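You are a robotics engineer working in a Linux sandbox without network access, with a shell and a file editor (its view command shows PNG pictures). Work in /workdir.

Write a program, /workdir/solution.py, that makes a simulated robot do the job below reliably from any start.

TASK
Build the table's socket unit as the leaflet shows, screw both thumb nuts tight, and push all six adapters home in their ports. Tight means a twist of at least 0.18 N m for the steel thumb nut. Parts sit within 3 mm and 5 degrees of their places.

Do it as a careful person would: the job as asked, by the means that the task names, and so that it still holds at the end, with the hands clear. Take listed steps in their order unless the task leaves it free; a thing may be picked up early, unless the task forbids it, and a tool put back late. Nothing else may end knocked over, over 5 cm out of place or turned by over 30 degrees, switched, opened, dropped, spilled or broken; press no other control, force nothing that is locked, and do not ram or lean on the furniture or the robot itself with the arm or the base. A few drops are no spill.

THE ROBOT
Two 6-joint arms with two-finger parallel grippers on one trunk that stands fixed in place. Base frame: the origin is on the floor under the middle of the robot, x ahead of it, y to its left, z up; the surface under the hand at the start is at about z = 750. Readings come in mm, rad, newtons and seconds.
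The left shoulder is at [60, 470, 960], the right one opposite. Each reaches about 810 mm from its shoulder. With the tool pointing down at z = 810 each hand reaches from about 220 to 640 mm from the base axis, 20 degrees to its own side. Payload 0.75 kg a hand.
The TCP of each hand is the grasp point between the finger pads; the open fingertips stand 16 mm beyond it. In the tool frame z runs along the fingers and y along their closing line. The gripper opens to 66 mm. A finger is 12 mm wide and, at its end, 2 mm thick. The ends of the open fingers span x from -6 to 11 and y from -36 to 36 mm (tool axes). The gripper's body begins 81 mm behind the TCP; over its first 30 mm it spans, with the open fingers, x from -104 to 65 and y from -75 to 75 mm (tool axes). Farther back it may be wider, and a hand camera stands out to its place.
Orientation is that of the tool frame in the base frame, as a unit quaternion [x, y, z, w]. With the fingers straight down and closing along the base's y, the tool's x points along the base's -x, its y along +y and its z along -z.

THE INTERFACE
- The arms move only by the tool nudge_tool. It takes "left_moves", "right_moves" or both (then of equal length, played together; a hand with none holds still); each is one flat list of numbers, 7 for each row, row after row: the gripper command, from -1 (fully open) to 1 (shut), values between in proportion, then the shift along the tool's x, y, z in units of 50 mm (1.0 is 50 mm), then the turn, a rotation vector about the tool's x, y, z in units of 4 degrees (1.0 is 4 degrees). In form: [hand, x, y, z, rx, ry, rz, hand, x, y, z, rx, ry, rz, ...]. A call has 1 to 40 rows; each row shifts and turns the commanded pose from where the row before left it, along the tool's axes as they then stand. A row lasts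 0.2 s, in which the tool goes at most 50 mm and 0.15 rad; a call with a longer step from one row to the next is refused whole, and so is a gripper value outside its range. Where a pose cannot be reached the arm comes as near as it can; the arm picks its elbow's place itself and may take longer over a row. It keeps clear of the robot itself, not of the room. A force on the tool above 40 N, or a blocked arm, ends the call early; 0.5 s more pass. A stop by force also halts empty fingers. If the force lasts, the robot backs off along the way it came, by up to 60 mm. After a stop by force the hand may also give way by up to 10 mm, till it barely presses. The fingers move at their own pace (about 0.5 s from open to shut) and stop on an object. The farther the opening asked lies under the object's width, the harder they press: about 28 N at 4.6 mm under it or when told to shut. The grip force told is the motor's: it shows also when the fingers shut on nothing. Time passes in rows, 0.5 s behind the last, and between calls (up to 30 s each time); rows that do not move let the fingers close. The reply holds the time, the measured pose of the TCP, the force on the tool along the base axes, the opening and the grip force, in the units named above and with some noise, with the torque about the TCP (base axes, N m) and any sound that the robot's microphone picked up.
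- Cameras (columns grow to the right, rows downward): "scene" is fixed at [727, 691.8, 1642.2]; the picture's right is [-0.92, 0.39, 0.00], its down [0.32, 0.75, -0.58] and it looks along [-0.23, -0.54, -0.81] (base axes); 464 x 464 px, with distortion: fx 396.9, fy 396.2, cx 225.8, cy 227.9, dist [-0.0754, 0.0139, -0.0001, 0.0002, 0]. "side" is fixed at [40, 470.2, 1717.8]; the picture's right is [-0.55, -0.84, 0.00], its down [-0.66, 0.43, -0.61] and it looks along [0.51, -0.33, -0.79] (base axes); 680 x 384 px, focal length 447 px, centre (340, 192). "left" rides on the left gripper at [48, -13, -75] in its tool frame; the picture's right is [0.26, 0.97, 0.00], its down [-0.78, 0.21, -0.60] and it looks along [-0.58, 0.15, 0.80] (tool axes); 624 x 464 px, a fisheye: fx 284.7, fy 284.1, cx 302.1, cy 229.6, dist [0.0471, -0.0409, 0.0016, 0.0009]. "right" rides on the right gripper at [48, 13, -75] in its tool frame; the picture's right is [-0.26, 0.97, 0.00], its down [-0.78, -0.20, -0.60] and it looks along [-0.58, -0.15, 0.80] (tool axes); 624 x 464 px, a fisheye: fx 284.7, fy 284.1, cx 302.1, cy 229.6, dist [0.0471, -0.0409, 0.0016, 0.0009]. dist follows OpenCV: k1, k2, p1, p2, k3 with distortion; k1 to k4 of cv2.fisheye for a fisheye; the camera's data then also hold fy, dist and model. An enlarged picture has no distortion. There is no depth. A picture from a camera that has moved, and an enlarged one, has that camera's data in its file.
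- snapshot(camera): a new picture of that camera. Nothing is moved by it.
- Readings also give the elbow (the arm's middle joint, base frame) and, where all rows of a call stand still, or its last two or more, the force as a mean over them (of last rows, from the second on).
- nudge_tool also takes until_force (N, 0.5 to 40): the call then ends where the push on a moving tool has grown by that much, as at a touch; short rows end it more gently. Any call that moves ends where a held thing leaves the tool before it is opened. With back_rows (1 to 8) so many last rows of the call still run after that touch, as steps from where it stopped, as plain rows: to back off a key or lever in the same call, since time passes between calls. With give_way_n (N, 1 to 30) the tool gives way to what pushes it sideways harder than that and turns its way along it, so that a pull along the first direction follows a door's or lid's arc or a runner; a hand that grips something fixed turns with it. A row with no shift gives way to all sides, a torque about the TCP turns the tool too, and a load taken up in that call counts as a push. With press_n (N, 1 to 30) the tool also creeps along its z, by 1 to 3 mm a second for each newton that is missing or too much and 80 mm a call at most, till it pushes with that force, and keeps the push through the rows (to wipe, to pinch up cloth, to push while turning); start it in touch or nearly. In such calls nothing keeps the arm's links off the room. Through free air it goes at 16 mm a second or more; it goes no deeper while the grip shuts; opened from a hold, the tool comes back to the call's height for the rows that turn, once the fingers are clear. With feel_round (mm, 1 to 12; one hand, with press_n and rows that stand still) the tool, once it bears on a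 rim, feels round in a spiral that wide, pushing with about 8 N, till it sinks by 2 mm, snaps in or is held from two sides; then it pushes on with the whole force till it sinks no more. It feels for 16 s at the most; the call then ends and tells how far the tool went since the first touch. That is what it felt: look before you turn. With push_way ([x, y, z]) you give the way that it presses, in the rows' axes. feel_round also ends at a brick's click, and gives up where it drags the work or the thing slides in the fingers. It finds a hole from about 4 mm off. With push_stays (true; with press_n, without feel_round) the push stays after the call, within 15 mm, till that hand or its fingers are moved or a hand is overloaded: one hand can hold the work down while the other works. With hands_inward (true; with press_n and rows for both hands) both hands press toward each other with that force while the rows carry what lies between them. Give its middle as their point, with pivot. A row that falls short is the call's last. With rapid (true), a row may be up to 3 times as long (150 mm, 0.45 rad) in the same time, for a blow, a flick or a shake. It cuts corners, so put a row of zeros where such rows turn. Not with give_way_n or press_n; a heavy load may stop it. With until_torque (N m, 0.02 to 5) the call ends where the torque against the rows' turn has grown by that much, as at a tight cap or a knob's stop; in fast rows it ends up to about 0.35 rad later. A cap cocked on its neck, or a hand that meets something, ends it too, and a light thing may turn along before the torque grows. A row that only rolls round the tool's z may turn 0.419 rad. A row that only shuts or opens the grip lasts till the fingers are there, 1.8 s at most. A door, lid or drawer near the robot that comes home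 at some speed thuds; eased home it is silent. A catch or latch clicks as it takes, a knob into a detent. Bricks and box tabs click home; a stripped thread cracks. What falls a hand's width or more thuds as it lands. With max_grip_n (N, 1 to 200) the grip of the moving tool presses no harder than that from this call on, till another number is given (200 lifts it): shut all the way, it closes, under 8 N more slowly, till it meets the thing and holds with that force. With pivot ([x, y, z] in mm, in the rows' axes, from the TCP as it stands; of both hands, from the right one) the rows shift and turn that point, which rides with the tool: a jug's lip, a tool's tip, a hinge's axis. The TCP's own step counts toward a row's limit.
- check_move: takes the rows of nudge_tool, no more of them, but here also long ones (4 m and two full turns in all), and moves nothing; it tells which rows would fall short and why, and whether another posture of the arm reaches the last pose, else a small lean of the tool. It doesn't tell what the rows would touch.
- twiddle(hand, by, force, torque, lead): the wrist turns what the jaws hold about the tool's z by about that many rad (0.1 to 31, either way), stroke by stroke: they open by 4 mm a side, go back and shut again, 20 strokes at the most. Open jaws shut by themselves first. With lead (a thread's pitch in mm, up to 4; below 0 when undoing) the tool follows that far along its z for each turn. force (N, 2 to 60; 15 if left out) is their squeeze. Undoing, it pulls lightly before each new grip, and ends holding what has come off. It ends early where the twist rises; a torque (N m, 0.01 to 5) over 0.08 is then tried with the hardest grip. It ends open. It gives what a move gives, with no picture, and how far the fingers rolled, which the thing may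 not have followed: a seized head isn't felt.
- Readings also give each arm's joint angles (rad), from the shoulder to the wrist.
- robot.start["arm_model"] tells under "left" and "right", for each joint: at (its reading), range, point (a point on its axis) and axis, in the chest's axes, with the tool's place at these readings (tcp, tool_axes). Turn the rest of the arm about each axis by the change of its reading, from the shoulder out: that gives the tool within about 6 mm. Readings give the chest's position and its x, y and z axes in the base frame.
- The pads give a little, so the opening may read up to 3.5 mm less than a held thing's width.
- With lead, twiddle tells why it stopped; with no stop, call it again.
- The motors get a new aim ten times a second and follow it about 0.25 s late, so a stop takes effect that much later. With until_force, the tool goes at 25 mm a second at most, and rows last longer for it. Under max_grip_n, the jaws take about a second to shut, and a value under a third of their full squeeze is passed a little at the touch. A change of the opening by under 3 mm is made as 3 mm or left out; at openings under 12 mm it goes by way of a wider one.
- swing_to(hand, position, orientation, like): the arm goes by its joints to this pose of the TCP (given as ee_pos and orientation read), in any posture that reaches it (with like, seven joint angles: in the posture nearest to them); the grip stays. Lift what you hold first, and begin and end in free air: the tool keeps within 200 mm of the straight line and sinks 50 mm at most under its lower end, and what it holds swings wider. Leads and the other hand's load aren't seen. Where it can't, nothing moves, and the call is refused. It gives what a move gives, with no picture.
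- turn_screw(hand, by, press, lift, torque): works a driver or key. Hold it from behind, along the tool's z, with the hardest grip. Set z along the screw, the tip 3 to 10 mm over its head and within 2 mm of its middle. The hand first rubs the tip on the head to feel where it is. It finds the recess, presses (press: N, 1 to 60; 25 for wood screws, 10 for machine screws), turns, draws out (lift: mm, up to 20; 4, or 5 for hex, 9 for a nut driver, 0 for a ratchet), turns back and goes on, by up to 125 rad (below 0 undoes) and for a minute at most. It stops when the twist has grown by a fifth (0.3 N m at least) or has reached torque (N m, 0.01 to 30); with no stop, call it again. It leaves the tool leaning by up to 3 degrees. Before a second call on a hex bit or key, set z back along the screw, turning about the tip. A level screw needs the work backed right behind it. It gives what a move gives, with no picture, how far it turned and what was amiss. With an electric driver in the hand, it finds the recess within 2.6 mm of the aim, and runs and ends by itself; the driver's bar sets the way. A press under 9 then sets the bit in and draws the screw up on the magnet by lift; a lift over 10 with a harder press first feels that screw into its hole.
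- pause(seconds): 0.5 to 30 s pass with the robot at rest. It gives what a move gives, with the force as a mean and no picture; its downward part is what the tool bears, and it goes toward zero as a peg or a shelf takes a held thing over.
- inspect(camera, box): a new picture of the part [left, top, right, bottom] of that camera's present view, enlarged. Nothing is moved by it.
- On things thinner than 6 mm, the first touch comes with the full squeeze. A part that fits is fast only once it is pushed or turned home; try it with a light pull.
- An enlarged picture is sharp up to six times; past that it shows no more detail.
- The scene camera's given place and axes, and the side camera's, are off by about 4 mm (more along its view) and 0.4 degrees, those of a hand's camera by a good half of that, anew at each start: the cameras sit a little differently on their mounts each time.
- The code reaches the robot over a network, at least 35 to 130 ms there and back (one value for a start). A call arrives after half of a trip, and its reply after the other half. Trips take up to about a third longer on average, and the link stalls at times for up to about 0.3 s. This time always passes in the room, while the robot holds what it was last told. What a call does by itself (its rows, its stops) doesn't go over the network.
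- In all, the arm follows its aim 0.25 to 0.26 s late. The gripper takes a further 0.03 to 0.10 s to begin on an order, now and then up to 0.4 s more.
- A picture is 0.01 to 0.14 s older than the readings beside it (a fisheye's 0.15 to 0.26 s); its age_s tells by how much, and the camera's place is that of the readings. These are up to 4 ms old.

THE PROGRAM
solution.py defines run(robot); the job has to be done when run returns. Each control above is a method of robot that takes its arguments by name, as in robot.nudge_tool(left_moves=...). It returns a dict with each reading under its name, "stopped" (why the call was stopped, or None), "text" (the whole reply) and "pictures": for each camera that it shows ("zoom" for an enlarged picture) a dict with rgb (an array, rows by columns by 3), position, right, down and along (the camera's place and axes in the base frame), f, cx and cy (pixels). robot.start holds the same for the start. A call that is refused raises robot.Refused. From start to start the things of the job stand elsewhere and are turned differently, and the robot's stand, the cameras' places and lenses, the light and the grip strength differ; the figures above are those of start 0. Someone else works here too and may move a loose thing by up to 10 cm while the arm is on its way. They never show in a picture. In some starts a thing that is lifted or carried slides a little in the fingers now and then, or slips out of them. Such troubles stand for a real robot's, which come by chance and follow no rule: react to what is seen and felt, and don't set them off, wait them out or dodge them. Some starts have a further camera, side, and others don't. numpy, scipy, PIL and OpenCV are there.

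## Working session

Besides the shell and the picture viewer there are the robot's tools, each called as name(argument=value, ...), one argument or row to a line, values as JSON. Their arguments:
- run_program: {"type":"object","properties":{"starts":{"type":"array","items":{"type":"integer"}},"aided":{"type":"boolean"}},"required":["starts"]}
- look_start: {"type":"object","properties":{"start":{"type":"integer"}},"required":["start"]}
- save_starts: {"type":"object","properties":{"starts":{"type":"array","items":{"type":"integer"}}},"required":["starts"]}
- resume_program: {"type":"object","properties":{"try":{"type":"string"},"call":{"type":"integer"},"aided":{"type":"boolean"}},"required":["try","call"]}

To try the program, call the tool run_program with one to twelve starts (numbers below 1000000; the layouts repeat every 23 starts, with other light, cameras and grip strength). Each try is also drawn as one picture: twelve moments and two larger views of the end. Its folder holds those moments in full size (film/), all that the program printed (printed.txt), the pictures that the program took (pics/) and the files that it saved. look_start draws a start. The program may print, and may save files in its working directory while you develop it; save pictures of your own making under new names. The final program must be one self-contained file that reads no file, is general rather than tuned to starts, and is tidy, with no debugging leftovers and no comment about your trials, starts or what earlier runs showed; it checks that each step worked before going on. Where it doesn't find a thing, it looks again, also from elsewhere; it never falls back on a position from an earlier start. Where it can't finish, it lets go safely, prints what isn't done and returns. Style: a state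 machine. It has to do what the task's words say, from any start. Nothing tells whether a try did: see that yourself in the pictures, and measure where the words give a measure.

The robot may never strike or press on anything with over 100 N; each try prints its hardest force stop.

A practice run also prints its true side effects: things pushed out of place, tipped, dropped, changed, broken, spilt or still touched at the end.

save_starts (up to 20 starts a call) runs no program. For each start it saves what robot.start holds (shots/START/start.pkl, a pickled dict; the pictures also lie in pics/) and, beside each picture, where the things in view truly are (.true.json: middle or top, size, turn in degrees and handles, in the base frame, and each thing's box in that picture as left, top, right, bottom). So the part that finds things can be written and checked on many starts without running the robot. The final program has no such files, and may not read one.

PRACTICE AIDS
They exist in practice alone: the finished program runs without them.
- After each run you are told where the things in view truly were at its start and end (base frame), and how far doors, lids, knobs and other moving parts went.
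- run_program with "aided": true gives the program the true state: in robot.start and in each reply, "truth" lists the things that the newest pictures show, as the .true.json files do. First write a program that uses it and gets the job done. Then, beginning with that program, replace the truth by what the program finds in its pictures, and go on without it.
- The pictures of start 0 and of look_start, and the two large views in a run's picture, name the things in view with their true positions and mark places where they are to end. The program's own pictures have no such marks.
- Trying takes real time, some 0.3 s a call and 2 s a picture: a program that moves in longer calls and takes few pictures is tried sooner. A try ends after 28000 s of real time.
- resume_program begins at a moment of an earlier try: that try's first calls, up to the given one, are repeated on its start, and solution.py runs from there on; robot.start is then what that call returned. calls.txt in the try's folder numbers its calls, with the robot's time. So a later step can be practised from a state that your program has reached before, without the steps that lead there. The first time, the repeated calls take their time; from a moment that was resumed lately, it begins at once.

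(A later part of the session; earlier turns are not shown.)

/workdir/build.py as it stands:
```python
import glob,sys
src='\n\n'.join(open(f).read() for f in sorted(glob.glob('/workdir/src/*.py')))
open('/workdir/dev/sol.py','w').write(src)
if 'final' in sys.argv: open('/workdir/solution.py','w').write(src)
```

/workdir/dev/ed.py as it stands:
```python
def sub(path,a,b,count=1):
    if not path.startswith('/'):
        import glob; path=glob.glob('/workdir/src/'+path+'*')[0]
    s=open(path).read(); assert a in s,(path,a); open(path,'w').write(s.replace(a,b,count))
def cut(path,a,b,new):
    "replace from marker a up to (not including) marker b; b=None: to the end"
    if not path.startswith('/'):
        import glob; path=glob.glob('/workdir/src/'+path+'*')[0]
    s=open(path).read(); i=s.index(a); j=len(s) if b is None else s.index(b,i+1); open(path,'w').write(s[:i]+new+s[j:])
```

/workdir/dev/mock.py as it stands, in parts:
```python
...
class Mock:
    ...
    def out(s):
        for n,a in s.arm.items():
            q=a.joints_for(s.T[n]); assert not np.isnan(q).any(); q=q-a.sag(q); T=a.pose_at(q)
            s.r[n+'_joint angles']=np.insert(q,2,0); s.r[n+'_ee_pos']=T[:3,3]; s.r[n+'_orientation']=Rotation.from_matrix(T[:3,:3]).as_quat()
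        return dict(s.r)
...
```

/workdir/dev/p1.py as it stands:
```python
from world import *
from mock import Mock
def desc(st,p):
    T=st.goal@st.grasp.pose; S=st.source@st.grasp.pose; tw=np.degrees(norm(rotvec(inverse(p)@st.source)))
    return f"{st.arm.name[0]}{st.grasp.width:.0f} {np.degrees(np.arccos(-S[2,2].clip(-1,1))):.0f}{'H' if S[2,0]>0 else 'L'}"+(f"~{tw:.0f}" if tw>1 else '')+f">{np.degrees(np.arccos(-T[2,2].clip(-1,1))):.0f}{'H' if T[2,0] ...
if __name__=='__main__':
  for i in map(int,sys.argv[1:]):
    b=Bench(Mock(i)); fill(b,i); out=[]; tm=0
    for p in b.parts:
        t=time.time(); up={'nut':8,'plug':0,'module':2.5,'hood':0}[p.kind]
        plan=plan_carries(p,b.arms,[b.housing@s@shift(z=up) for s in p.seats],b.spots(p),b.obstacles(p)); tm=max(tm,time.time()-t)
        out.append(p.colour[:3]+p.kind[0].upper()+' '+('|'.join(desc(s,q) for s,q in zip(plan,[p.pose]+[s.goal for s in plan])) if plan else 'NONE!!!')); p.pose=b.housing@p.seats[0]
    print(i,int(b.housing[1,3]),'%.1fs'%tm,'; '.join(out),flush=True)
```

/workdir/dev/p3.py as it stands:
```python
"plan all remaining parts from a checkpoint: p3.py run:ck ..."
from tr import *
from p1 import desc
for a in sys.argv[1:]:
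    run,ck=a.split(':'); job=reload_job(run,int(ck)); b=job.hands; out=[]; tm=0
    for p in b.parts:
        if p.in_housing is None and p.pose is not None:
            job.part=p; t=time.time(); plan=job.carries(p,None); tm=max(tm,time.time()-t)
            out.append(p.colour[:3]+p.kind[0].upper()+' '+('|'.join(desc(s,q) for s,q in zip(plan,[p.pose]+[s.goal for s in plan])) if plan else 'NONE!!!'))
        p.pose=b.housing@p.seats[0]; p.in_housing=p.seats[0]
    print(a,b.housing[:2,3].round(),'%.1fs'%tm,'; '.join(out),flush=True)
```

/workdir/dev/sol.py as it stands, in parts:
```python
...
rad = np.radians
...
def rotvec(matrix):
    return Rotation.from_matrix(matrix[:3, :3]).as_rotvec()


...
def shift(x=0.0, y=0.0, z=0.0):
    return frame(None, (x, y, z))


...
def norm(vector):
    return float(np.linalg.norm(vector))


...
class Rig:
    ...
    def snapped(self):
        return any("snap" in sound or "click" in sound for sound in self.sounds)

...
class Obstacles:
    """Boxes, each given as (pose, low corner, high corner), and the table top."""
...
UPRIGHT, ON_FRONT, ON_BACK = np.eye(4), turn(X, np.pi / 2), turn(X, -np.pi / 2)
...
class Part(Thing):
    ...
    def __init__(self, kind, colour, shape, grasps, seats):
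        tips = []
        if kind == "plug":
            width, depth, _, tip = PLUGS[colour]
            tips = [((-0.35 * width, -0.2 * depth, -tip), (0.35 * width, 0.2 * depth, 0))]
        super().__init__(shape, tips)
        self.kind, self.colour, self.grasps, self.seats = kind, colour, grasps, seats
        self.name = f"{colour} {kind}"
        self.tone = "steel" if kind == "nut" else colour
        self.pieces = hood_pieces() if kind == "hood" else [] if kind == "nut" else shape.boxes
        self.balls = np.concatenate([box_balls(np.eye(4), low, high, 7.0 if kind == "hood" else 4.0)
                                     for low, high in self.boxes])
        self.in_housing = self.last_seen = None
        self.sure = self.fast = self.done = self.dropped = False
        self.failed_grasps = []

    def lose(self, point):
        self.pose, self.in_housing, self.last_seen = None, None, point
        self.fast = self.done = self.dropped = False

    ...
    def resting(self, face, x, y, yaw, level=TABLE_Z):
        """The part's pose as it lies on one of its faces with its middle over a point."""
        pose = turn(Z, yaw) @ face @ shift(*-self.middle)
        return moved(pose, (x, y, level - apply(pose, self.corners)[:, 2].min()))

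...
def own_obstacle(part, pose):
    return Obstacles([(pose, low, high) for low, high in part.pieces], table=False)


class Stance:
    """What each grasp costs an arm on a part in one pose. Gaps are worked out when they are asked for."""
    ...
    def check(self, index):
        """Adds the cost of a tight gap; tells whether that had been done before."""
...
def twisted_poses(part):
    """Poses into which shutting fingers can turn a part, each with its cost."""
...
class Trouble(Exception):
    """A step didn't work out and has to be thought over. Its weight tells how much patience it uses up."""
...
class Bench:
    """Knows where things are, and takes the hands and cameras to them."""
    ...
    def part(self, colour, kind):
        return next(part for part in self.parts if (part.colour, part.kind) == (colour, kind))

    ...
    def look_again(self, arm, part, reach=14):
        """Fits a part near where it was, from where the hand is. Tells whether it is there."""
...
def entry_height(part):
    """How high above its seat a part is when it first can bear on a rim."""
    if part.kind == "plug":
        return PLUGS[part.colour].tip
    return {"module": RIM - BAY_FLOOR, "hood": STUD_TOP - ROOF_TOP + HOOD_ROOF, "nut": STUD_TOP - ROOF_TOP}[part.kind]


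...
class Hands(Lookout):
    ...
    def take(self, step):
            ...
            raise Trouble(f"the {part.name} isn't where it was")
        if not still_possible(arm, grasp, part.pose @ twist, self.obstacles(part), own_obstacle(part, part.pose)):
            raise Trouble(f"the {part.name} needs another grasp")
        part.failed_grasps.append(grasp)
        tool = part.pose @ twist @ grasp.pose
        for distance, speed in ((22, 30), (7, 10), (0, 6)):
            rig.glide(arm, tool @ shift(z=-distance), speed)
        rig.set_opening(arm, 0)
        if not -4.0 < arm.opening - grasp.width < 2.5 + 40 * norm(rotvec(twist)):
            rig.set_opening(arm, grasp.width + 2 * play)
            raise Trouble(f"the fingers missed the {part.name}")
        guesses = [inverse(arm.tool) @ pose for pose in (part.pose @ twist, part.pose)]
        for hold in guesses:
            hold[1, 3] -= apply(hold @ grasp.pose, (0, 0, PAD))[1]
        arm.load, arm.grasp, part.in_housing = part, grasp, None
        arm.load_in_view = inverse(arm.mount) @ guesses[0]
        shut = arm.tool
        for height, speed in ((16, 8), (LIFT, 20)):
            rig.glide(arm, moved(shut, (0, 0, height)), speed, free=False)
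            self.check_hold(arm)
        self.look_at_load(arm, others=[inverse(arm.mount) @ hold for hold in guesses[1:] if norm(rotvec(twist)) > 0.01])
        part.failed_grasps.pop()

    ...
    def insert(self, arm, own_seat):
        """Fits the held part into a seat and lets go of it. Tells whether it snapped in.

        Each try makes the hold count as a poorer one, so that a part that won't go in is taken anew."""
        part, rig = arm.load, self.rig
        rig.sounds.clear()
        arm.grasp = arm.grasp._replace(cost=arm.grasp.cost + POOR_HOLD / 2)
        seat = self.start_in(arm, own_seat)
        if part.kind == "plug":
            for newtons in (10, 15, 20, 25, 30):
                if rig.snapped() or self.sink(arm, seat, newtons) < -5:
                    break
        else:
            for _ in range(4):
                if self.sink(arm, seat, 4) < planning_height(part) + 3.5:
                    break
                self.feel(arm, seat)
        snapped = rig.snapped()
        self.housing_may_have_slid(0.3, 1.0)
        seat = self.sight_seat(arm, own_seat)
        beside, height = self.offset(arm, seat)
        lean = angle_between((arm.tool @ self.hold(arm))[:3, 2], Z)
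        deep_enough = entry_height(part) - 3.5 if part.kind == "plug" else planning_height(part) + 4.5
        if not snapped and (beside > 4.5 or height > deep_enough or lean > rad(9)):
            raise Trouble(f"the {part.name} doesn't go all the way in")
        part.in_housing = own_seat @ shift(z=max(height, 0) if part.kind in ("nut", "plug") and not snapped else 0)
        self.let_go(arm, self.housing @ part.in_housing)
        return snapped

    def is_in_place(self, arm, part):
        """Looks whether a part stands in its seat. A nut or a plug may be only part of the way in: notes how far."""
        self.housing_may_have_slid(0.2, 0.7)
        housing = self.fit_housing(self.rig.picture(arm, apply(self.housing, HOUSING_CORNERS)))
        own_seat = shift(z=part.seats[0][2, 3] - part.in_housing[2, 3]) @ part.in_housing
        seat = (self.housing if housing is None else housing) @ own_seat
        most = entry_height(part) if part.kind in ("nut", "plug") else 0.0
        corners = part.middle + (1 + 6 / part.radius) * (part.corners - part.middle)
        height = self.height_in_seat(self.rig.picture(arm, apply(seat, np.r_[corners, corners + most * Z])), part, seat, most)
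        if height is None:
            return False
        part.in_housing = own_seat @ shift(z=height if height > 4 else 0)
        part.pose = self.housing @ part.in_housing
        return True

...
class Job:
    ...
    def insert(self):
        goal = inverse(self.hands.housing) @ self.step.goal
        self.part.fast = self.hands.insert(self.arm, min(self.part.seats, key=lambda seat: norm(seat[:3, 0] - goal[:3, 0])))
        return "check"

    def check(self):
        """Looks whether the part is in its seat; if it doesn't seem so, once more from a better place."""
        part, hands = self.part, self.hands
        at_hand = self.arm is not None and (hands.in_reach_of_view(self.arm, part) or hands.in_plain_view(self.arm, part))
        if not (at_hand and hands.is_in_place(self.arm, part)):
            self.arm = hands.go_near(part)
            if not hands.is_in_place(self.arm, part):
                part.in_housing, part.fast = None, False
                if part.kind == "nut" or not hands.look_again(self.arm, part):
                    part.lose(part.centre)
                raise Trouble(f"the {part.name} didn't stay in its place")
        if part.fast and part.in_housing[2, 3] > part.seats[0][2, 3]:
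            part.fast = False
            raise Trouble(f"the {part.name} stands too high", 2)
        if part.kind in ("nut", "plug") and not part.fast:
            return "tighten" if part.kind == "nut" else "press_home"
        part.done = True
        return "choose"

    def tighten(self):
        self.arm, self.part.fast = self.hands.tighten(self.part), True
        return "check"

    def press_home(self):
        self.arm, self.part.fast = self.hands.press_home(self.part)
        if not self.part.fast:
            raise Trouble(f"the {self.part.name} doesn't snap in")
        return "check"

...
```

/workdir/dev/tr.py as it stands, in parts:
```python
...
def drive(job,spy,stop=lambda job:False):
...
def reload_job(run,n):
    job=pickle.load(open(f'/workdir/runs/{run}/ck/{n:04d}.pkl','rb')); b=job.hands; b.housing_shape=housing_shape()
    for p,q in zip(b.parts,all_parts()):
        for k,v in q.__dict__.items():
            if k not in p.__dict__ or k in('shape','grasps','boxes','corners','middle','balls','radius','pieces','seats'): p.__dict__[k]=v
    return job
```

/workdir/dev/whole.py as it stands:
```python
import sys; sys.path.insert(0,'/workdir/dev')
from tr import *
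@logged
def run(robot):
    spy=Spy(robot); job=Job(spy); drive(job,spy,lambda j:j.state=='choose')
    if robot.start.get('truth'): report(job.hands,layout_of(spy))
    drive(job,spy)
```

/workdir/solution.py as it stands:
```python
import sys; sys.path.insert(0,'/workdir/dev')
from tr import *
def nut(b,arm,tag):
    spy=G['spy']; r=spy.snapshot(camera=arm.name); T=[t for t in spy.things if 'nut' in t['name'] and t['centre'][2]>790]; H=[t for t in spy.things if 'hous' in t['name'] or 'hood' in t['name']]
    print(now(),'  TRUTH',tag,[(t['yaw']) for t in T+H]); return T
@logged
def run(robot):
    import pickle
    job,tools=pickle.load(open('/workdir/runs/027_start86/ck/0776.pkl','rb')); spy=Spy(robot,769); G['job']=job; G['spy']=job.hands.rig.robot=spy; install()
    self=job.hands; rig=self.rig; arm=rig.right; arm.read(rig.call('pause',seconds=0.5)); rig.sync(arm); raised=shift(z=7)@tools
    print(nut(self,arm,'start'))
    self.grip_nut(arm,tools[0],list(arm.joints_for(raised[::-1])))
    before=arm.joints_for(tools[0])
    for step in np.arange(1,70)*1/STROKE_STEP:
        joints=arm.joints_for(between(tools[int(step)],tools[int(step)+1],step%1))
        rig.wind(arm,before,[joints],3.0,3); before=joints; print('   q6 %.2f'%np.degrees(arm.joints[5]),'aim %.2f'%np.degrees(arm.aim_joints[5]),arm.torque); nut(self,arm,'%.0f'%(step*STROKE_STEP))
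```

```bash
cd /workdir/dev; A=""; B=""; for d in ../runs/025*; do A="$A $(basename $d):$(ls $d/ck | head -1 | cut -c1-4)"; done; for d in ../runs/026*; do B="$B $(basename $d):$(ls $d/ck | head -1 | cut -c1-4)"; done; (python3 p3.py $A > /tmp/pa.txt 2>&1 &) ; python3 p3.py $B > /tmp/pb.txt 2>&1; sleep 20; cat /tmp/pa.txt /tmp/pb.txt | sed 's/02._start//'
```

```text
69:0057 [507.  54.] 4.7s blaM l45 5H>5H; whiM l45 5H>5H; redM l41 30H>30H; bluM l45 19H>20H; greM l45 25H>25H; yelM l45 40L~14>40L; oraM l39 40L>40L; greH l59 36L~10>35L; rigN r26 10H>10H; lefN r26 0H>0L|l26 0L>0L; whiP r42 30L>30L|l36 40H>50L; redP r36 25L>25L|l36 40H>50L; bluP r9 40L>40L; greP r11 30L>30L; yelP r17 25L>25L; oraP r12 15L>15L
70:0063 [519. -98.] 7.6s blaM l27 30H>30H; whiM l45 40H>40H; redM l45 10L>10L|r45 15L>15L; bluM l27 15L>15L|r45 10L>10L; greM l23 50L~7>50L|r45 5H>5H; yelM l23 45H>45H|r45 5H>5H; oraM l27 15L>15L|r45 5L>5L; greH r9 26H~18>20H|r59 10H>10H; rigN NONE!!!; lefN NONE!!!; whiP r36 40H>50L; redP r36 41H>50L; bluP r9 15L>15L; greP r11 15L>15L; yelP r17 10L>10L; oraP r12 10L>10L
71:0066 [514.  99.] 8.1s blaM l45 34L~14>35L; whiM l45 4H>5H; redM l45 4H>5H; bluM l45 10H>10H; greM l45 19H>20H; yelM l45 40L~7>40L; oraM l45 30H>30H; greH l59 31L~10>30L; rigN r26 10L>10L; lefN r26 40H>50L|r26 0L>0L|l26 0L>0H; whiP r42 15L~7>15L|l36 40H>50L; redP l42 5H>5H|l36 40H>50L; bluP r9 55L>55L; greP NONE!!!; yelP r17 35L>35L; oraP r12 30L>30L
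72:0055 [516.  -2.] 7.9s blaM l45 25H>25H; whiM l45 14H>15H; redM l41 40L~14>40L; bluM l45 35L>35L; greM l39 40L>40L; yelM r45 26H>25H; oraM l27 10L>10L|r45 10L>10L; greH l9 34L~18>30L|l59 30L>30L; rigN r26 0H>0L; lefN NONE!!!; whiP r42 30L>30L|l36 40H>50L; redP r36 25H>65L; bluP r9 30L>30L; greP r11 20L>20L; yelP r17 15L>15L; oraP r12 15L>15L
73:0073 [ 567. -115.] 4.4s blaM l27 50L>50L; whiM l45 5L>5L|r45 35H>35H; redM l45 10L>10L|r45 25L>25L; bluM l27 20L>20L|r45 15L>15L; greM l23 50L>40H|r45 10H>10H; yelM l27 5L>5L|r45 10L>10L; oraM l27 24L>25L|r45 5L>5L; greH r9 33L~32>10L|r59 20H>20H; rigN NONE!!!; lefN r26 50L>50L; whiP r36 39H>50L; redP r36 46H>45L; bluP r9 20L>20L; greP NONE!!!; yelP r17 15L~7>15L; oraP r12 10L>10L
74:0105 [520.  -4.] 6.1s blaM l45 10H>10H; whiM l45 14H>15H; redM l45 25H>25H; bluM l45 36L>35L; greM r45 20H>20H; yelM l45 39L>40L|r45 15L>15L; oraM l27 10L>10L|r45 10L>10L; greH l9 31H~25>20H|r59 30L>30L; rigN r26 0H>0H; lefN NONE!!!; redP l36 40H>50L; bluP r9 30L>30L; greP r11 20L>20L; yelP r17 15L>15L; oraP r12 15L>15L
75:0059 [511.  -3.] 8.0s blaM l45 39L>40L; whiM l45 14H>15H; redM l45 24H>25H; bluM l45 36L>35L; greM r45 20H>20H; yelM l27 39L>40L|r45 10H>10H; oraM l27 10L>10L|r45 10L>10L; greH l9 34H~18>30H|l59 30L>30L; rigN NONE!!!; lefN r26 10L>10L|l26 0L>0L; whiP r42 15L>15L|l36 40H>50L; redP r36 25H~7>65L; bluP r9 25L>25L; greP r11 20L>20L; yelP r17 15L>15L; oraP r12 15L>15L
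76:0060 [520.  -0.] 6.0s blaM l45 35L>35L; whiM l45 15H>15H; redM l45 25H>25H; bluM l45 35L>35L; greM r45 20H>20H; yelM l27 35H>35H|r45 15H>15H; oraM l27 10L>10L|r45 10L>10L; greH l9 34H~18>30H|l59 30L>30L; rigN r26 30L>30L; lefN r26 1H>0L|l26 0L>0H; whiP r36 22L>10H|l36 40H>50L; redP l36 16H>40L; bluP r9 30L>30L; greP r11 20L>20L; yelP r17 15L>15L; oraP r12 15L>15L
77:0057 [519.  -5.] 5.5s blaM l27 35H>35H; whiM l45 14H>15H; redM l45 25H>25H; bluM l45 36L>35L; greM l39 45L>45L; yelM r45 15H>15H; oraM l27 10L>10L|r45 10H>10H; greH l9 34H~18>30H|r59 30L>30L; rigN r26 0L>0L; lefN r26 0H>0L|l26 0L>0H; whiP r36 26L>25L|l36 40H>50L; redP r36 39H>45L; bluP r9 25L>25L; greP r11 20L>20L; yelP r17 15L>15L; oraP r12 15L>15L
78:0064 [ 515. -107.] 5.7s blaM l45 30H>30H; whiM l45 40L>40L; redM l45 10L>10L|r45 10L>10L; bluM l27 15L>15L|r45 5L>5L; greM r45 44H~7>45H; yelM l27 11L>10L|r45 5L>5L; oraM l27 15L>15L|r45 5L>5L; greH r59 30L~10>30L; rigN NONE!!!; lefN NONE!!!; whiP r36 44L~7>65H; redP r36 30H>60L; bluP r9 15L>15L; greP r11 15L>15L; yelP r17 10L>10L; oraP r12 10L>10L
79:0068 [520.  -2.] 29.6s blaM l45 11H>10H; whiM l45 15H>15H; redM l45 25H>25H; bluM l45 35L>35L; greM l39 49L>45L; yelM l23 45L>45L|r45 15H>15H; oraM l27 10L>10L|r45 10L>10L; greH l9 35H~18>30H|r59 30L>30L; rigN r26 10L>10L; lefN r26 0H>0L|l26 0L>0H; whiP r42 9L>5H|l36 40H>50L; redP r36 43H>60L; bluP r9 30L>30L; greP r11 20L>20L; yelP r17 15L>15L; oraP NONE!!!
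81:0098 [514. 102.] 9.3s blaM l45 15L>15L; whiM l45 5H>5H; redM l45 5H>5H; bluM l45 10H>10H; greM l45 20H>20H; yelM l45 25H>25H; oraM l45 31H>30H; greH l59 31L~10>30L; rigN r26 30H>30H; lefN r26 0H>0L|l26 0L>0H; whiP r42 5L>5L|l36 40H>50L; redP r36 14L>0L|l36 40H>50L; bluP r9 55L>55L; greP r11 45L>45L; yelP r17 35L>35L; oraP r12 30L>30L
82:0125 [520.   8.] 5.5s blaM l45 9H>10H; whiM l45 15H>15H; redM l45 26H>25H; bluM l45 35L>35L; greM l45 40L>40L; yelM l39 50H~7>50H|r45 15L>15L; oraM l27 9L>10L|r45 10L>10L; greH l9 36H~10>35H|l59 30L>30L; rigN r26 0H>0H; lefN r26 0L>0L|l26 0L>0L; whiP r36 25L>25L|l36 40H>50L; redP r36 45H>45L; bluP r9 30L>30L; greP r11 25L>25L; yelP r17 20L>20L; oraP r12 15L>15L
83:0115 [580. 103.] 17.4s blaM l27 19L>20L; whiM l45 14H>15H; redM l45 20L>20L; bluM l45 30L~14>30L; greM l45 39L~7>40L; yelM l23 34L>35L; oraM l27 15L>15L|r23 40H>40H; greH l9 43L~32>30L|l59 25L>25L; rigN r26 30H>30H; lefN l26 30H>30H; whiP l36 25L~7>65H; redP r42 1H>0L|l36 40H>50L; bluP r18 50L>40H|l18 35H>55L; greP r21 55L>35H|l21 40H>50L; yelP r19 50L>40H|l19 30H>60L; oraP r16 45L>45L
84:0087 [512. -50.] 3.3s blaM l45 15L>15L; whiM l45 25H>25H; redM l45 40L>40L; bluM l27 10L>10L|r45 15H>15H; greM l27 15L>15L|r45 10L>10L; yelM l27 5L>5L|r45 5L>5L; oraM l27 15L>15L|r45 5L>5L; greH r59 36L~10>35L; rigN r26 0H>0H; lefN r26 10H>10H|l26 10H>10H; whiP r36 40H>50L; redP r36 35H>55L; bluP r9 15L>15L; greP r11 15L>15L; yelP r17 15L>15L; oraP r12 10L>10L
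85:0123 [521.   1.] 5.5s blaM l45 10H>10H; whiM l45 15H>15H; redM l45 40L~14>40L; bluM l45 34L>35L; greM r45 45H>45H; yelM r45 30H>30H; oraM l27 10L>10L|r45 10L>10L; greH l9 34H~18>30H|l59 30L>30L; rigN r26 0H>0H; lefN l26 50L>50L; whiP r42 1H>0L|l36 40H>50L; redP r42 36L>35L|r36 40H>50L; bluP r9 30L>30L; greP r11 25L>25L; yelP r17 15L>15L; oraP r12 15L>15L
86:0103 [513.   6.] 5.0s blaM l45 4H>5H; whiM l45 15H>15H; redM l45 20L>20L; bluM l45 29L>30L; greM r23 29H>30H; yelM l27 25L>25L|r45 15L>15L; oraM l27 10L>10L|r45 10L>10L; greH l9 30H~18>25H|l59 25H>25H; rigN r26 0L>0H; lefN r26 1H>0L|l26 0L>0L; whiP r42 30H>30H|l36 40H>50L; redP l36 39H>50L; bluP r9 30L>30L; greP r11 20L>20L; yelP r17 16L>15L; oraP r12 16L>15L
87:0116 [515.  -1.] 6.6s blaM l45 10H>10H; whiM l45 14H>15H; redM l41 30H>30H; bluM l45 35L>35L; greM r45 23H>20H; yelM l45 34L>35L|r45 15L>15L; oraM l27 10L>10L|r45 10L>10L; greH l9 40H~32>25H|r59 30L>30L; rigN r26 0H>0L; lefN l26 30H>30H; redP r36 30H>60L; bluP r9 25L>25L; greP r11 20L>20L; yelP r17 15L>15L; oraP r12 15L>15L
88:0091 [516.   3.] 6.0s blaM l45 9H>10H; whiM l45 15H>15H; redM l45 30H~7>30H; bluM l45 35L>35L; greM l45 40L>40L; yelM l27 5L>5L|r45 15H>15H; oraM l27 10L>10L|r45 10H>10H; greH l9 35H~18>30H|l59 30L>30L; rigN r26 0H>0H; lefN r26 30H>30H|l26 0L>0L; whiP r42 25L>25L|l36 40H>50L; redP l36 25H~7>65L; bluP r9 30L>30L; greP r11 25L>25L; yelP r17 15L>15L; oraP r12 15L>15L
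89:0112 [516. -52.] 7.4s blaM l45 20H>20H; whiM l45 25H>25H; redM l45 41L>40L; bluM l27 10L>10L|r45 15L>15L; greM r45 29H~7>30H; yelM l23 50L~7>50L|r45 5H>5H; oraM l27 14L>15L|r45 5L>5L; greH r9 34H~18>30H|r59 20H>20H; rigN r26 0L>0H; lefN r26 50L>50L; whiP r36 45H>45L; redP r36 41H>30L; bluP r9 15L>15L; greP r11 15L>15L; yelP r17 15L>15L; oraP r12 15L>15L
90:0115 [519.   3.] 6.9s blaM l45 9H>10H; whiM l45 16H>15H; redM l45 25H>25H; bluM l45 36L>35L; greM r45 20H>20H; yelM l27 25L>25L|r45 15L>15L; oraM l27 11L>10L|r45 10L>10L; greH l9 34H~18>30H|l59 30L>30L; rigN r26 0H>0H; lefN r26 0L>0L|l26 0L>0L; whiP r42 0H>0L|l36 40H>50L; redP r42 25L>25L|l36 40H>50L; bluP r9 30L>30L; greP r11 25L>25L; yelP r17 15L>15L; oraP r12 15L>15L
91:0101 [517.  -1.] 5.8s blaM l45 39L>40L; whiM l45 15H>15H; redM l45 26H>25H; bluM l45 34L>35L; greM l39 45L>45L; yelM l45 14L>15L|r45 15L>15L; oraM l27 9L>10L|r45 10L>10L; greH l9 34H~18>30H|l59 30L>30L; rigN r26 1H>0L; lefN r26 0L>0L|l26 0L>0L; whiP r42 3L>15H|l36 40H>50L; redP r36 24H~7>65L; bluP r9 25L>25L; greP r11 20L>20L; yelP r17 15L>15L; oraP r12 15L>15L
```

```bash
cd /workdir; cat > /tmp/e5.py <<'EOF'
import sys; sys.path.insert(0,'/workdir/dev')
from ed import *
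sub('80','< 2.5 + 40 * norm(rotvec(twist)):','< 6.0 + 25 * norm(rotvec(twist)):')
EOF
python3 /tmp/e5.py; python3 build.py; cd dev; cat > p4.py <<'EOF'
"max radius at which a lone part can be picked"
from tr import *
from mock import Mock
b=Bench(Mock(0)); ob=Obstacles([]); a=b.arms[0]
def ok(p,r,yaw,face):
    p.pose=p.resting(face,60+r,470,rad(yaw))
    for pose,c in twisted_poses(p):
        s=Stance(a,p.grasps,pose,ob,own_obstacle(p,p.pose))
        for i in np.argsort(s.costs):
            if not np.isfinite(s.costs[i]): break
            s.check(i)
            if np.isfinite(s.costs[i]): return True
    return False
for n,face in(('white module',UPRIGHT),('green module',UPRIGHT),('white plug',ON_FRONT),('blue plug',ON_FRONT),('left nut',UPRIGHT)):
    p=b.part(*n.split()); out=[]
    for yaw in range(0,91,15):
        r=790
        while r>500 and not ok(p,r,yaw,face): r-=10
        out.append(r)
    print(n,out)
EOF
python3 p4.py; grep -h "isn't where" ../runs/026*/log.txt | wc -l; grep -B1 -A0 "isn't where" ../runs/026*/log.txt | cut -c1-190 | head -20
```

```text
white module [760, 760, 760, 740, 760, 760, 760]
green module [750, 750, 750, 740, 760, 760, 760]
white plug [740, 740, 730, 720, 720, 720, 720]
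blue plug [620, 650, 680, 700, 720, 720, 720]
left nut [730, 730, 730, 730, 730, 730, 730]
5
../runs/026_start84/log.txt- 256.6     #70 red module sup 0.14 n 122 moved [13.44  7.11 -1.88] [0.2 0.3 1.1] TRUE mains module [784.0, 219.0, 771.0] y144.0 t0
../runs/026_start84/log.txt: 256.6   TROUBLE the red module isn't where it was
--
../runs/026_start85/log.txt-1329.6     #199 left nut sup 0.20 n 98 moved [-12.15   8.36   0.01] [ -0.8  -0.  -10.4] TRUE steel thumb nut [390.0, -75.0, 758.0] y-147.0 t0
../runs/026_start85/log.txt:1329.6   TROUBLE the left nut isn't where it was
--
../runs/026_start86/log.txt- 181.8     #66 black module sup 0.45 n 163 moved [-12.79   3.18  -0.73] [ 0.3 -0.1 -0.2] TRUE switch module [538.0, 421.0, 772.0] y-99.0 t0
../runs/026_start86/log.txt: 181.8   TROUBLE the black module isn't where it was
--
../runs/026_start89/log.txt-3168.2     #658 left nut sup 0.47 n 91 moved [ -0.33 -12.3    0.15] [-0. -1. -0.] TRUE mains module [503.0, 28.0, 779.0] y93.0 t0
../runs/026_start89/log.txt:3168.2   TROUBLE the left nut isn't where it was
--
../runs/026_start89/log.txt-3175.3 [1918] REPORT left nut 
../runs/026_start89/log.txt:Not done: left nut, white plug, red plug, blue plug, green plug, yellow plug, orange plug. The last trouble: the left nut isn't where it was.
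```

```bash
cd /workdir/dev; python3 lg.py 026_start81 '-stroke' '-shut 2[0-9]' -crept '-! ' -housing | awk '/TAKE white plug/{f=1} /TAKE blue plug/{f=0} f' | head -90
```

```text
3062.3 [2198] TAKE white plug right w42 5L>5L to [284 -18]
3074.4 #164 white plug sup 0.85 n 227 moved [1.0 -0.5 -0.3] [1.1 -0.1 1.1] T[493 -321 761] y113 t90
3079.9 shut 46.2 33.4
3080.9 TROUBLE the fingers missed the white plug
3080.9 [2206] RECOVER white plug
3083.9 [2208] TAKE white plug right w42 31H>30H to [284 -18]
3095.3 #165 white plug sup 0.89 n 213 moved [1.8 -0.3 -0.2] [-0.3 -0.5 3.5] T[495 -321 761] y117 t90
3100.8 shut 40.9 33.2
3103.6 #166 load sup 0.94 n 135 change [-0.7 0.8 -0.6] r[0.3 0.0 -0.2] w 40.9 T[493 -322 802] y117 t91
3103.6 [2217] LAY_DOWN white plug right w42 90H>30H to [284 -18]
3109.4 #167 load sup 0.92 n 133 change [-0.6 -0.1 0.8] r[0.7 -1.4 0.3] w 40.9 T[289 -9 807] y149 t91
3113.5 press 4 at [285 -16 761] F [-8 -11 11]
3118.1 [2225] TAKE white plug left w36 40H>50L to [512 169]
3126.2 #168 white plug sup 0.93 n 207 moved [-0.2 -1.5 -1.2] [0.3 -0.6 0.4] T[291 -8 761] y150 t90
3131.7 shut 34.8 33.3
3134.5 #169 load sup 0.88 n 166 change [0.2 0.2 0.7] r[1.0 0.2 0.0] w 34.8 T[291 -8 803] y150 t90
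3134.5 [2235] INSERT white plug left w36 50L>50L to [512 169]
3142.9 #170 load sup 0.83 n 147 change [0.2 0.1 -0.8] r[0.1 -1.6 0.0] w 34.8 T[512 167 843] y90 t1
3142.9 seat rel [1.7 3 32.4] r[-1.4 0.0 0.3]
3149.5 press 3 rel [0.5 -2.5 19.4] r[-0.3 0.1 -0.0] F [-6 4 9]
3151.3 press 6 rel [-0.6 -3.4 19.5] r[-0.4 0.4 -0.1] F [-2 0 10]
3153.1 press 9 rel [-0.5 -3.4 19.4] r[-0.3 0.3 -0.0] F [-5 6 13]
3156.7 #172 load sup 0.83 n 145 change [0.3 0 -0.4] r[0.4 -0.0 0.3] w 34.8 T[515 166 843] y90 t2
3156.7 seat rel [0.5 0.6 32.8] r[0.0 0.1 -0.2]
3163.8 press 3 rel [0 0.4 15.3] r[0.2 -0.2 -0.1] F [-4 4 5]
3165.6 press 6 rel [-0.5 0.3 14.2] r[0.1 -0.1 -0.2] F [-1 0 8]
3167.4 press 10 rel [-0.2 0.6 7.4] r[0.4 -0.2 -0.4] F [-3 2 10]
3169.2 press 10 rel [-0.5 0.2 7.1] r[0.0 -0.2 -0.6] F [-7 5 19]
3171 press 15 rel [-0.6 0.1 6.7] r[-0.0 -0.3 -0.7] F [-11 11 23]
3172.8 press 20 rel [0 1.2 -0.2] r[0.3 -0.0 -0.0] F [-4 4 20]
3172.8 #174 load sup 0.96 n 130 change [-0.4 0.1 0.1] r[-0.4 -1.5 -0.0] w 34.8 T[514 165 811] y90 t0
3172.8 seat rel [0.1 0.4 0] r[-1.1 -0.3 0.0]
3177.9 [2268] CHECK white plug
3177.9 #177 white plug sup 0.96 n 168 moved [-0.6 -0.0 0.0] [0.4 -0.3 0.8] T[514 166 812] y89 t0
3177.9 [2270] TAKE red plug right w36 14L>0L to [310 -18]
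3194.4 #178 red plug sup 0.88 n 211 moved [-0.8 1.8 1.6] [0.4 1.1 -1.2] T[395 -79 763] y23 t77
3200.1 shut 34.8 33
3202.9 #179 load sup 0.81 n 190 change [-0.5 0.9 0] r[0.2 0.0 0.6] w 34.8 T[396 -77 807] y23 t78
3202.9 [2280] LAY_DOWN red plug right w36 90L>0L to [310 -18]
3210.7 #180 load sup 0.72 n 190 change [-0.1 0 0.1] r[0.1 -0.2 -0.0] w 34.8 T[317 -8 808] y150 t90
3214.8 press 4 at [309 -18 761] F [-6 -12 14]
3220 [2288] TAKE red plug left w36 40H>50L to [512 120]
3228.4 #181 red plug sup 0.91 n 204 moved [0.8 -1.5 -1.6] [0.1 -0.7 0.9] T[316 -10 761] y150 t90
3233.9 shut 34.8 32.4
3236.7 #182 load sup 0.80 n 179 change [-0.3 0.3 2.5] r[0.6 2.1 -0.2] w 34.8 T[317 -9 800] y150 t90
3236.7 [2298] INSERT red plug left w36 52L>52L to [512 120]
3245.1 #183 load sup 0.89 n 179 change [0.9 0.1 -2.5] r[0.4 -2.6 0.1] w 34.8 T[511 115 845] y89 t2
3245.1 seat rel [-1.9 3.1 33.1] r[-2.3 0.3 -0.4]
3252.5 press 3 rel [0.1 0.7 14.9] r[0.3 0.0 -0.0] F [0 1 4]
3254.3 press 10 rel [0.5 1.2 6.6] r[0.3 -0.0 -0.1] F [3 -3 8]
3256.1 press 10 rel [0.4 1.1 4] r[0.0 -0.2 -0.3] F [0 -1 15]
3257.9 press 10 rel [0.5 1.1 0.1] r[0.2 -0.2 -0.3] F [1 -1 12]
3257.9 #185 load sup 0.91 n 139 change [0 0 0] r[0 -1.0 -0.0] w 34.8 T[513 117 812] y89 t0
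3257.9 seat rel [0.3 0.7 0.4] r[-0.9 -0.2 -0.2]
3263.3 [2317] CHECK red plug
3263.3 #188 red plug sup 0.88 n 169 moved [-0.8 -0.0 0.2] [0.5 -0.6 -0.1] T[513 117 812] y89 t0
```

```bash
cd /workdir/dev; python3 lg.py 026_start86 '-stroke' '-shut 2[0-9]' -crept '-! ' -housing -'load sup' -seat | awk '/TAKE white plug/{f=1} /TAKE yellow plug/{f=0} f' | head -70
```

```text
2137.6 [1234] TAKE white plug right w42 30H>30H to [310 -18]
2149.6 #208 white plug sup 0.87 n 212 moved [0.0 0.1 0.4] [-0.5 0.6 0.6] T[711 -355 761] y-134 t90
2155.5 shut 41 32.6
2158.3 [1244] LAY_DOWN white plug right w42 90H>29H to [310 -18]
2173.5 press 4 at [310 -17 758] F [0 1 8]
2178.5 [1253] TAKE white plug left w36 40H>50L to [513 77]
2188 #211 white plug sup 0.88 n 208 moved [0.6 3.7 0.9] [0 -0.3 0.1] T[319 -8 761] y150 t90
2193.1 shut 35 33.3
2195.9 [1263] INSERT white plug left w36 50L>50L to [513 77]
2211.1 press 3 rel [-0.9 0.1 15.2] r[-0.0 0.2 -0.1] F [-6 9 4]
2212.9 press 6 rel [-1.1 -0.2 13.5] r[-0.1 0.1 -0.2] F [-2 2 7]
2214.7 press 10 rel [-1.2 0.1 6.3] r[0.0 -0.1 -0.4] F [3 -2 8]
2216.6 press 10 rel [-1.4 -0.2 4.8] r[-0.1 -0.1 -0.6] F [0 -1 14]
2218.4 press 10 rel [-1.5 -0.3 4.6] r[-0.2 -0.0 -0.5] F [1 -3 14]
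2220.2 press 15 rel [-1.3 0.1 -0.2] r[-0.2 0.1 -0.3] F [1 0 15]
2225.4 [1284] CHECK white plug
2225.4 #218 white plug sup 0.97 n 169 moved [0.0 0.1 0.3] [0.5 0 0.4] T[516 70 812] y90 t1
2225.4 [1286] TAKE red plug left w36 39H>50L to [513 28]
2233 #219 red plug sup 0.90 n 204 moved [-0.6 -0.0 2.0] [-0.8 -0.2 0.6] T[372 -156 761] y-178 t90
2238 shut 35 33.2
2240.9 [1295] INSERT red plug left w36 52L>52L to [513 28]
2256.2 press 3 rel [-0.1 0.3 14.4] r[-0.0 -0.1 -0.2] F [-1 3 5]
2258 press 10 rel [0.1 1.7 6.5] r[0.1 -0.4 -0.4] F [1 1 10]
2259.8 press 10 rel [-0.2 1.3 4.7] r[-0.3 -0.8 -0.7] F [-5 6 18]
2261.6 press 10 rel [-0.4 1.1 4] r[-0.3 -0.7 -0.6] F [-2 0 17]
2263.4 press 15 rel [-0.3 1 -0.7] r[-0.2 -0.4 -0.3] F [1 -2 19]
2268.7 [1315] CHECK red plug
2268.7 #226 red plug sup 0.90 n 168 moved [-0.5 0 0.3] [0.2 -0.3 0] T[515 22 812] y90 t0
2268.7 [1317] TAKE blue plug right w9 30L>30L to [513 -12]
2277.2 #227 blue plug sup 0.82 n 81 moved [-1.1 -0.2 2.6] [0.5 0.1 -0.1] T[500 -255 790] y-90 t0
2282.2 shut 8 32.5
2285.1 [1327] INSERT blue plug right w9 31L>31L to [513 -12]
2297.4 press 3 rel [0.2 1 5.9] r[0.3 0.0 -0.2] F [-9 -7 6]
2299.2 press 6 rel [-0.4 1.1 4.2] r[0.3 -0.0 -0.2] F [7 4 9]
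2301.1 press 10 rel [-1.2 1.3 -1.5] r[0.7 -0.0 0.0] F [-7 -6 13]
2306.5 [1345] CHECK blue plug
2306.5 #234 blue plug sup 0.64 n 82 moved [0.1 -0.5 -0.3] [0.2 0.1 -0.7] T[516 -19 815] y-90 t0
2306.5 [1347] TAKE green plug right w11 20L>20L to [513 -43]
2309.7 #235 green plug sup 0.68 n 99 moved [-4.5 -1.4 1.2] [0.6 0.7 0.1] T[553 -345 795] y-90 t0
2314.5 shut 9.9 33.4
2317.3 [1356] INSERT green plug right w11 21L>21L to [513 -43]
2329.9 press 3 rel [-0.5 0.7 5.9] r[0.2 -0.1 -0.1] F [-5 -4 8]
2331.7 press 6 rel [-0.7 0.7 4.5] r[0.4 -0.1 -0.3] F [-12 -9 9]
2333.5 press 10 rel [-0.9 0.7 -0.7] r[0.4 -0.2 -0.1] F [-5 -4 13]
2338.7 [1374] CHECK green plug
2338.7 #242 green plug sup 0.63 n 99 moved [0.2 -1.1 0.5] [0.2 1 -0.5] T[516 -49 821] y-91 t1
```

```bash
cd /workdir; cat > /tmp/e6.py <<'EOF'
import sys; sys.path.insert(0,'/workdir/dev')
from ed import *
sub('55','self.fast = self.done = self.dropped = False\n\n','self.done = self.dropped = False\n\n')
sub('80','''        arm.load, arm.grasp, part.in_housing = part, grasp, None
''','''        arm.load, arm.grasp, part.in_housing, part.fast = part, grasp, None, False
''')
sub('80','''        snapped = rig.snapped()
''','''        snapped = part.kind == "plug" and rig.snapped()
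''')
sub('80','''        most = entry_height(part) if part.kind in ("nut", "plug") else 0.0
''','''        most = entry_height(part) if part.kind in ("nut", "plug") and not part.fast else 0.0
''')
sub('80','''A nut or a plug may be only part of the way in: notes how far.''','''A loose nut or plug may be part of the way in: notes how far.''')
sub('80','shift(z=height if height > 4 else 0)','shift(z=max(height, 0))')
cut('90','                part.in_housing, part.fast = None, False','        if part.kind in ("nut", "plug") and not part.fast','''                self.doubt_place(part)
                raise Trouble(f"the {part.name} isn't in its place", 2)
''')
sub('90','''    def tighten(self):''','''    def doubt_place(self, part):
        """Decides how to go on with a part that isn't seen in its seat. One that may be fast is never pulled at."""
        if part.kind == "nut" and part.fast:
            part.fast = False
        elif part.kind == "nut" or part.fast or not self.hands.look_again(self.arm, part):
            part.lose(part.centre)
        else:
            part.in_housing = None

    def tighten(self):''')
sub('90','''            raise Trouble(f"the {self.part.name} doesn't snap in")''','''            self.part.in_housing = None
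            raise Trouble(f"the {self.part.name} doesn't snap in", 2)''')
EOF
python3 /tmp/e6.py; python3 build.py; cp dev/whole.py solution.py; grep -n "fast" src/*.py
```

```text
src/55_things.py:138:        self.sure = self.fast = self.done = self.dropped = False
src/80_hands.py:43:        arm.load, arm.grasp, part.in_housing, part.fast = part, grasp, None, False
src/80_hands.py:222:        most = entry_height(part) if part.kind in ("nut", "plug") and not part.fast else 0.0
src/90_job.py:102:        self.part.fast = self.hands.insert(self.arm, min(self.part.seats, key=lambda seat: norm(seat[:3, 0] - goal[:3, 0])))
src/90_job.py:114:        if part.kind in ("nut", "plug") and not part.fast:
src/90_job.py:120:        """Decides how to go on with a part that isn't seen in its seat. One that may be fast is never pulled at."""
src/90_job.py:121:        if part.kind == "nut" and part.fast:
src/90_job.py:122:            part.fast = False
src/90_job.py:123:        elif part.kind == "nut" or part.fast or not self.hands.look_again(self.arm, part):
src/90_job.py:129:        self.arm, self.part.fast = self.hands.tighten(self.part), True
src/90_job.py:133:        self.arm, self.part.fast = self.hands.press_home(self.part)
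src/90_job.py:134:        if not self.part.fast:
```

```bash
cd /workdir; grep -E "\] (TIGHTEN|CHECK|INSERT) (right|left) nut" runs/026_start86/log.txt | head; cat > dev/res.py <<'EOF'
"res.py run ck [stop-expression]: writes a resume script as solution.py"
import sys
run,n=sys.argv[1],int(sys.argv[2]); stop=sys.argv[3] if len(sys.argv)>3 else 'False'
open('/workdir/solution.py','w').write(f'''import sys; sys.path.insert(0,'/workdir/dev')
from tr import *
@logged
def run(robot):
    job=reload_job({run!r},{n}); spy=Spy(robot,{n}); job.reviewed=bool(job.reviewed); drive(job,spy,lambda j:{stop})
''')
EOF
ls runs/026_start86/ck | tr '\n' ' '; cat runs/028_start86/solution.py | head -8
```

```text
1112.6 [625] INSERT right nut right w26 0L>0L to [ 512. -137.]
1136.3 [643] CHECK right nut 
1136.3 [645] TIGHTEN right nut 
1473.2 [804] CHECK right nut 
1523.6 [833] INSERT left nut left w26 0L>0L to [513. 148.]
1545.9 [851] CHECK left nut 
1545.9 [853] TIGHTEN left nut 
2078.7 [1184] CHECK left nut 
2078.7 [1186] TIGHTEN left nut 
2137.6 [1232] CHECK left nut 
0103.pkl 0106.pkl 0111.pkl 0120.pkl 0141.pkl 0150.pkl 0171.pkl 0180.pkl 0201.pkl 0210.pkl 0229.pkl 0246.pkl 0256.pkl 0277.pkl 0295.pkl 0305.pkl 0326.pkl 0344.pkl 0354.pkl 0375.pkl 0393.pkl 0402.pkl 0488.pkl 0572.pkl 0615.pkl 0625.pkl 0645.pkl 0806.pkl 0823.pkl 0833.pkl 0853.pkl 1184.pkl 1186.pkl 1234.pkl 1253.pkl 1263.pkl 1286.pkl 1295.pkl 1317.pkl 1327.pkl 1347.pkl 1356.pkl 1376.pkl 1385.pkl 1406.pkl 1415.pkl 1435.pkl 1453.pkl import sys; sys.path.insert(0,'/workdir/dev')
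from tr import *
def nut(b,arm,tag):
    spy=G['spy']; r=spy.snapshot(camera=arm.name); T=[t for t in spy.things if 'nut' in t['name'] and t['centre'][2]>790]; H=[t for t in spy.things if 'hous' in t['name'] or 'hood' in t['name']]
    print(now(),'  TRUTH',tag,[(t['yaw']) for t in T+H]); return T
@logged
def run(robot):
    import pickle
```

```bash
cd /workdir; python3 dev/res.py 026_start86 645 "j.part.kind=='plug'"
```

```text
(no output)
```

resume_program(
  try="026_start86",
  call=645,
  aided=true,
)

```text
start 86: the program ran to its end; ended at 1891 s after 390 calls; force stops 0; side effects: none; picture: runs/029_start86/film.png
truly, at the start (base frame, mm): switch module middle [568.0, 416.0, 772.0], turned -99.0 degrees; mains module middle [420.0, 345.0, 776.0], turned -90.0 degrees; mains module middle [401.0, 32.0, 771.0], turned -56.0 degrees; data module middle [600.0, 360.0, 776.0], turned -90.0 degrees; video module middle [378.0, 143.0, 771.0], turned 130.0 degrees; network module middle [691.0, 361.0, 771.0], turned 45.0 degrees; audio module middle [600.0, 305.0, 776.0], turned -90.0 degrees; socket hood middle [621.0, 13.0, 760.0], turned -90.0 degrees; charger middle [711.0, -355.0, 761.0], turned -134.0 degrees; charger middle [372.0, -156.0, 761.0], turned -178.0 degrees; memory stick middle [500.0, -255.0, 790.0], turned -90.0 degrees; video receiver middle [555.0, -345.0, 795.0], turned -90.0 degrees; network adapter middle [605.0, -345.0, 788.0], turned -90.0 degrees; audio receiver middle [555.0, -255.0, 786.0], turned -90.0 degrees; steel thumb nut middle [413.0, -66.0, 758.0], turned 113.0 degrees; steel thumb nut middle [420.0, -340.0, 766.0], turned -90.0 degrees
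truly, at the end (base frame, mm): switch module middle [516.0, 110.0, 780.0], turned 90.0 degrees; mains module middle [516.0, 70.0, 779.0], turned 90.0 degrees; mains module middle [516.0, 22.0, 779.0], turned -90.0 degrees; data module middle [516.0, -18.0, 779.0], turned -90.0 degrees; video module middle [516.0, -49.0, 779.0], turned 90.0 degrees; network module middle [515.0, -80.0, 779.0], turned 90.0 degrees; audio module middle [516.0, -110.0, 779.0], turned -90.0 degrees; socket hood middle [516.0, -1.0, 783.0], turned -90.0 degrees; charger middle [711.0, -355.0, 761.0], turned -134.0 degrees; charger middle [372.0, -156.0, 761.0], turned -178.0 degrees; memory stick middle [498.0, -256.0, 790.0], turned -90.0 degrees; video receiver middle [553.0, -346.0, 795.0], turned -90.0 degrees; network adapter middle [602.0, -346.0, 788.0], turned -90.0 degrees; audio receiver middle [552.0, -256.0, 786.0], turned -90.0 degrees; steel thumb nut middle [516.0, -142.0, 801.0], turned -50.0 degrees; steel thumb nut middle [516.0, 142.0, 801.0], turned 170.0 degrees
```

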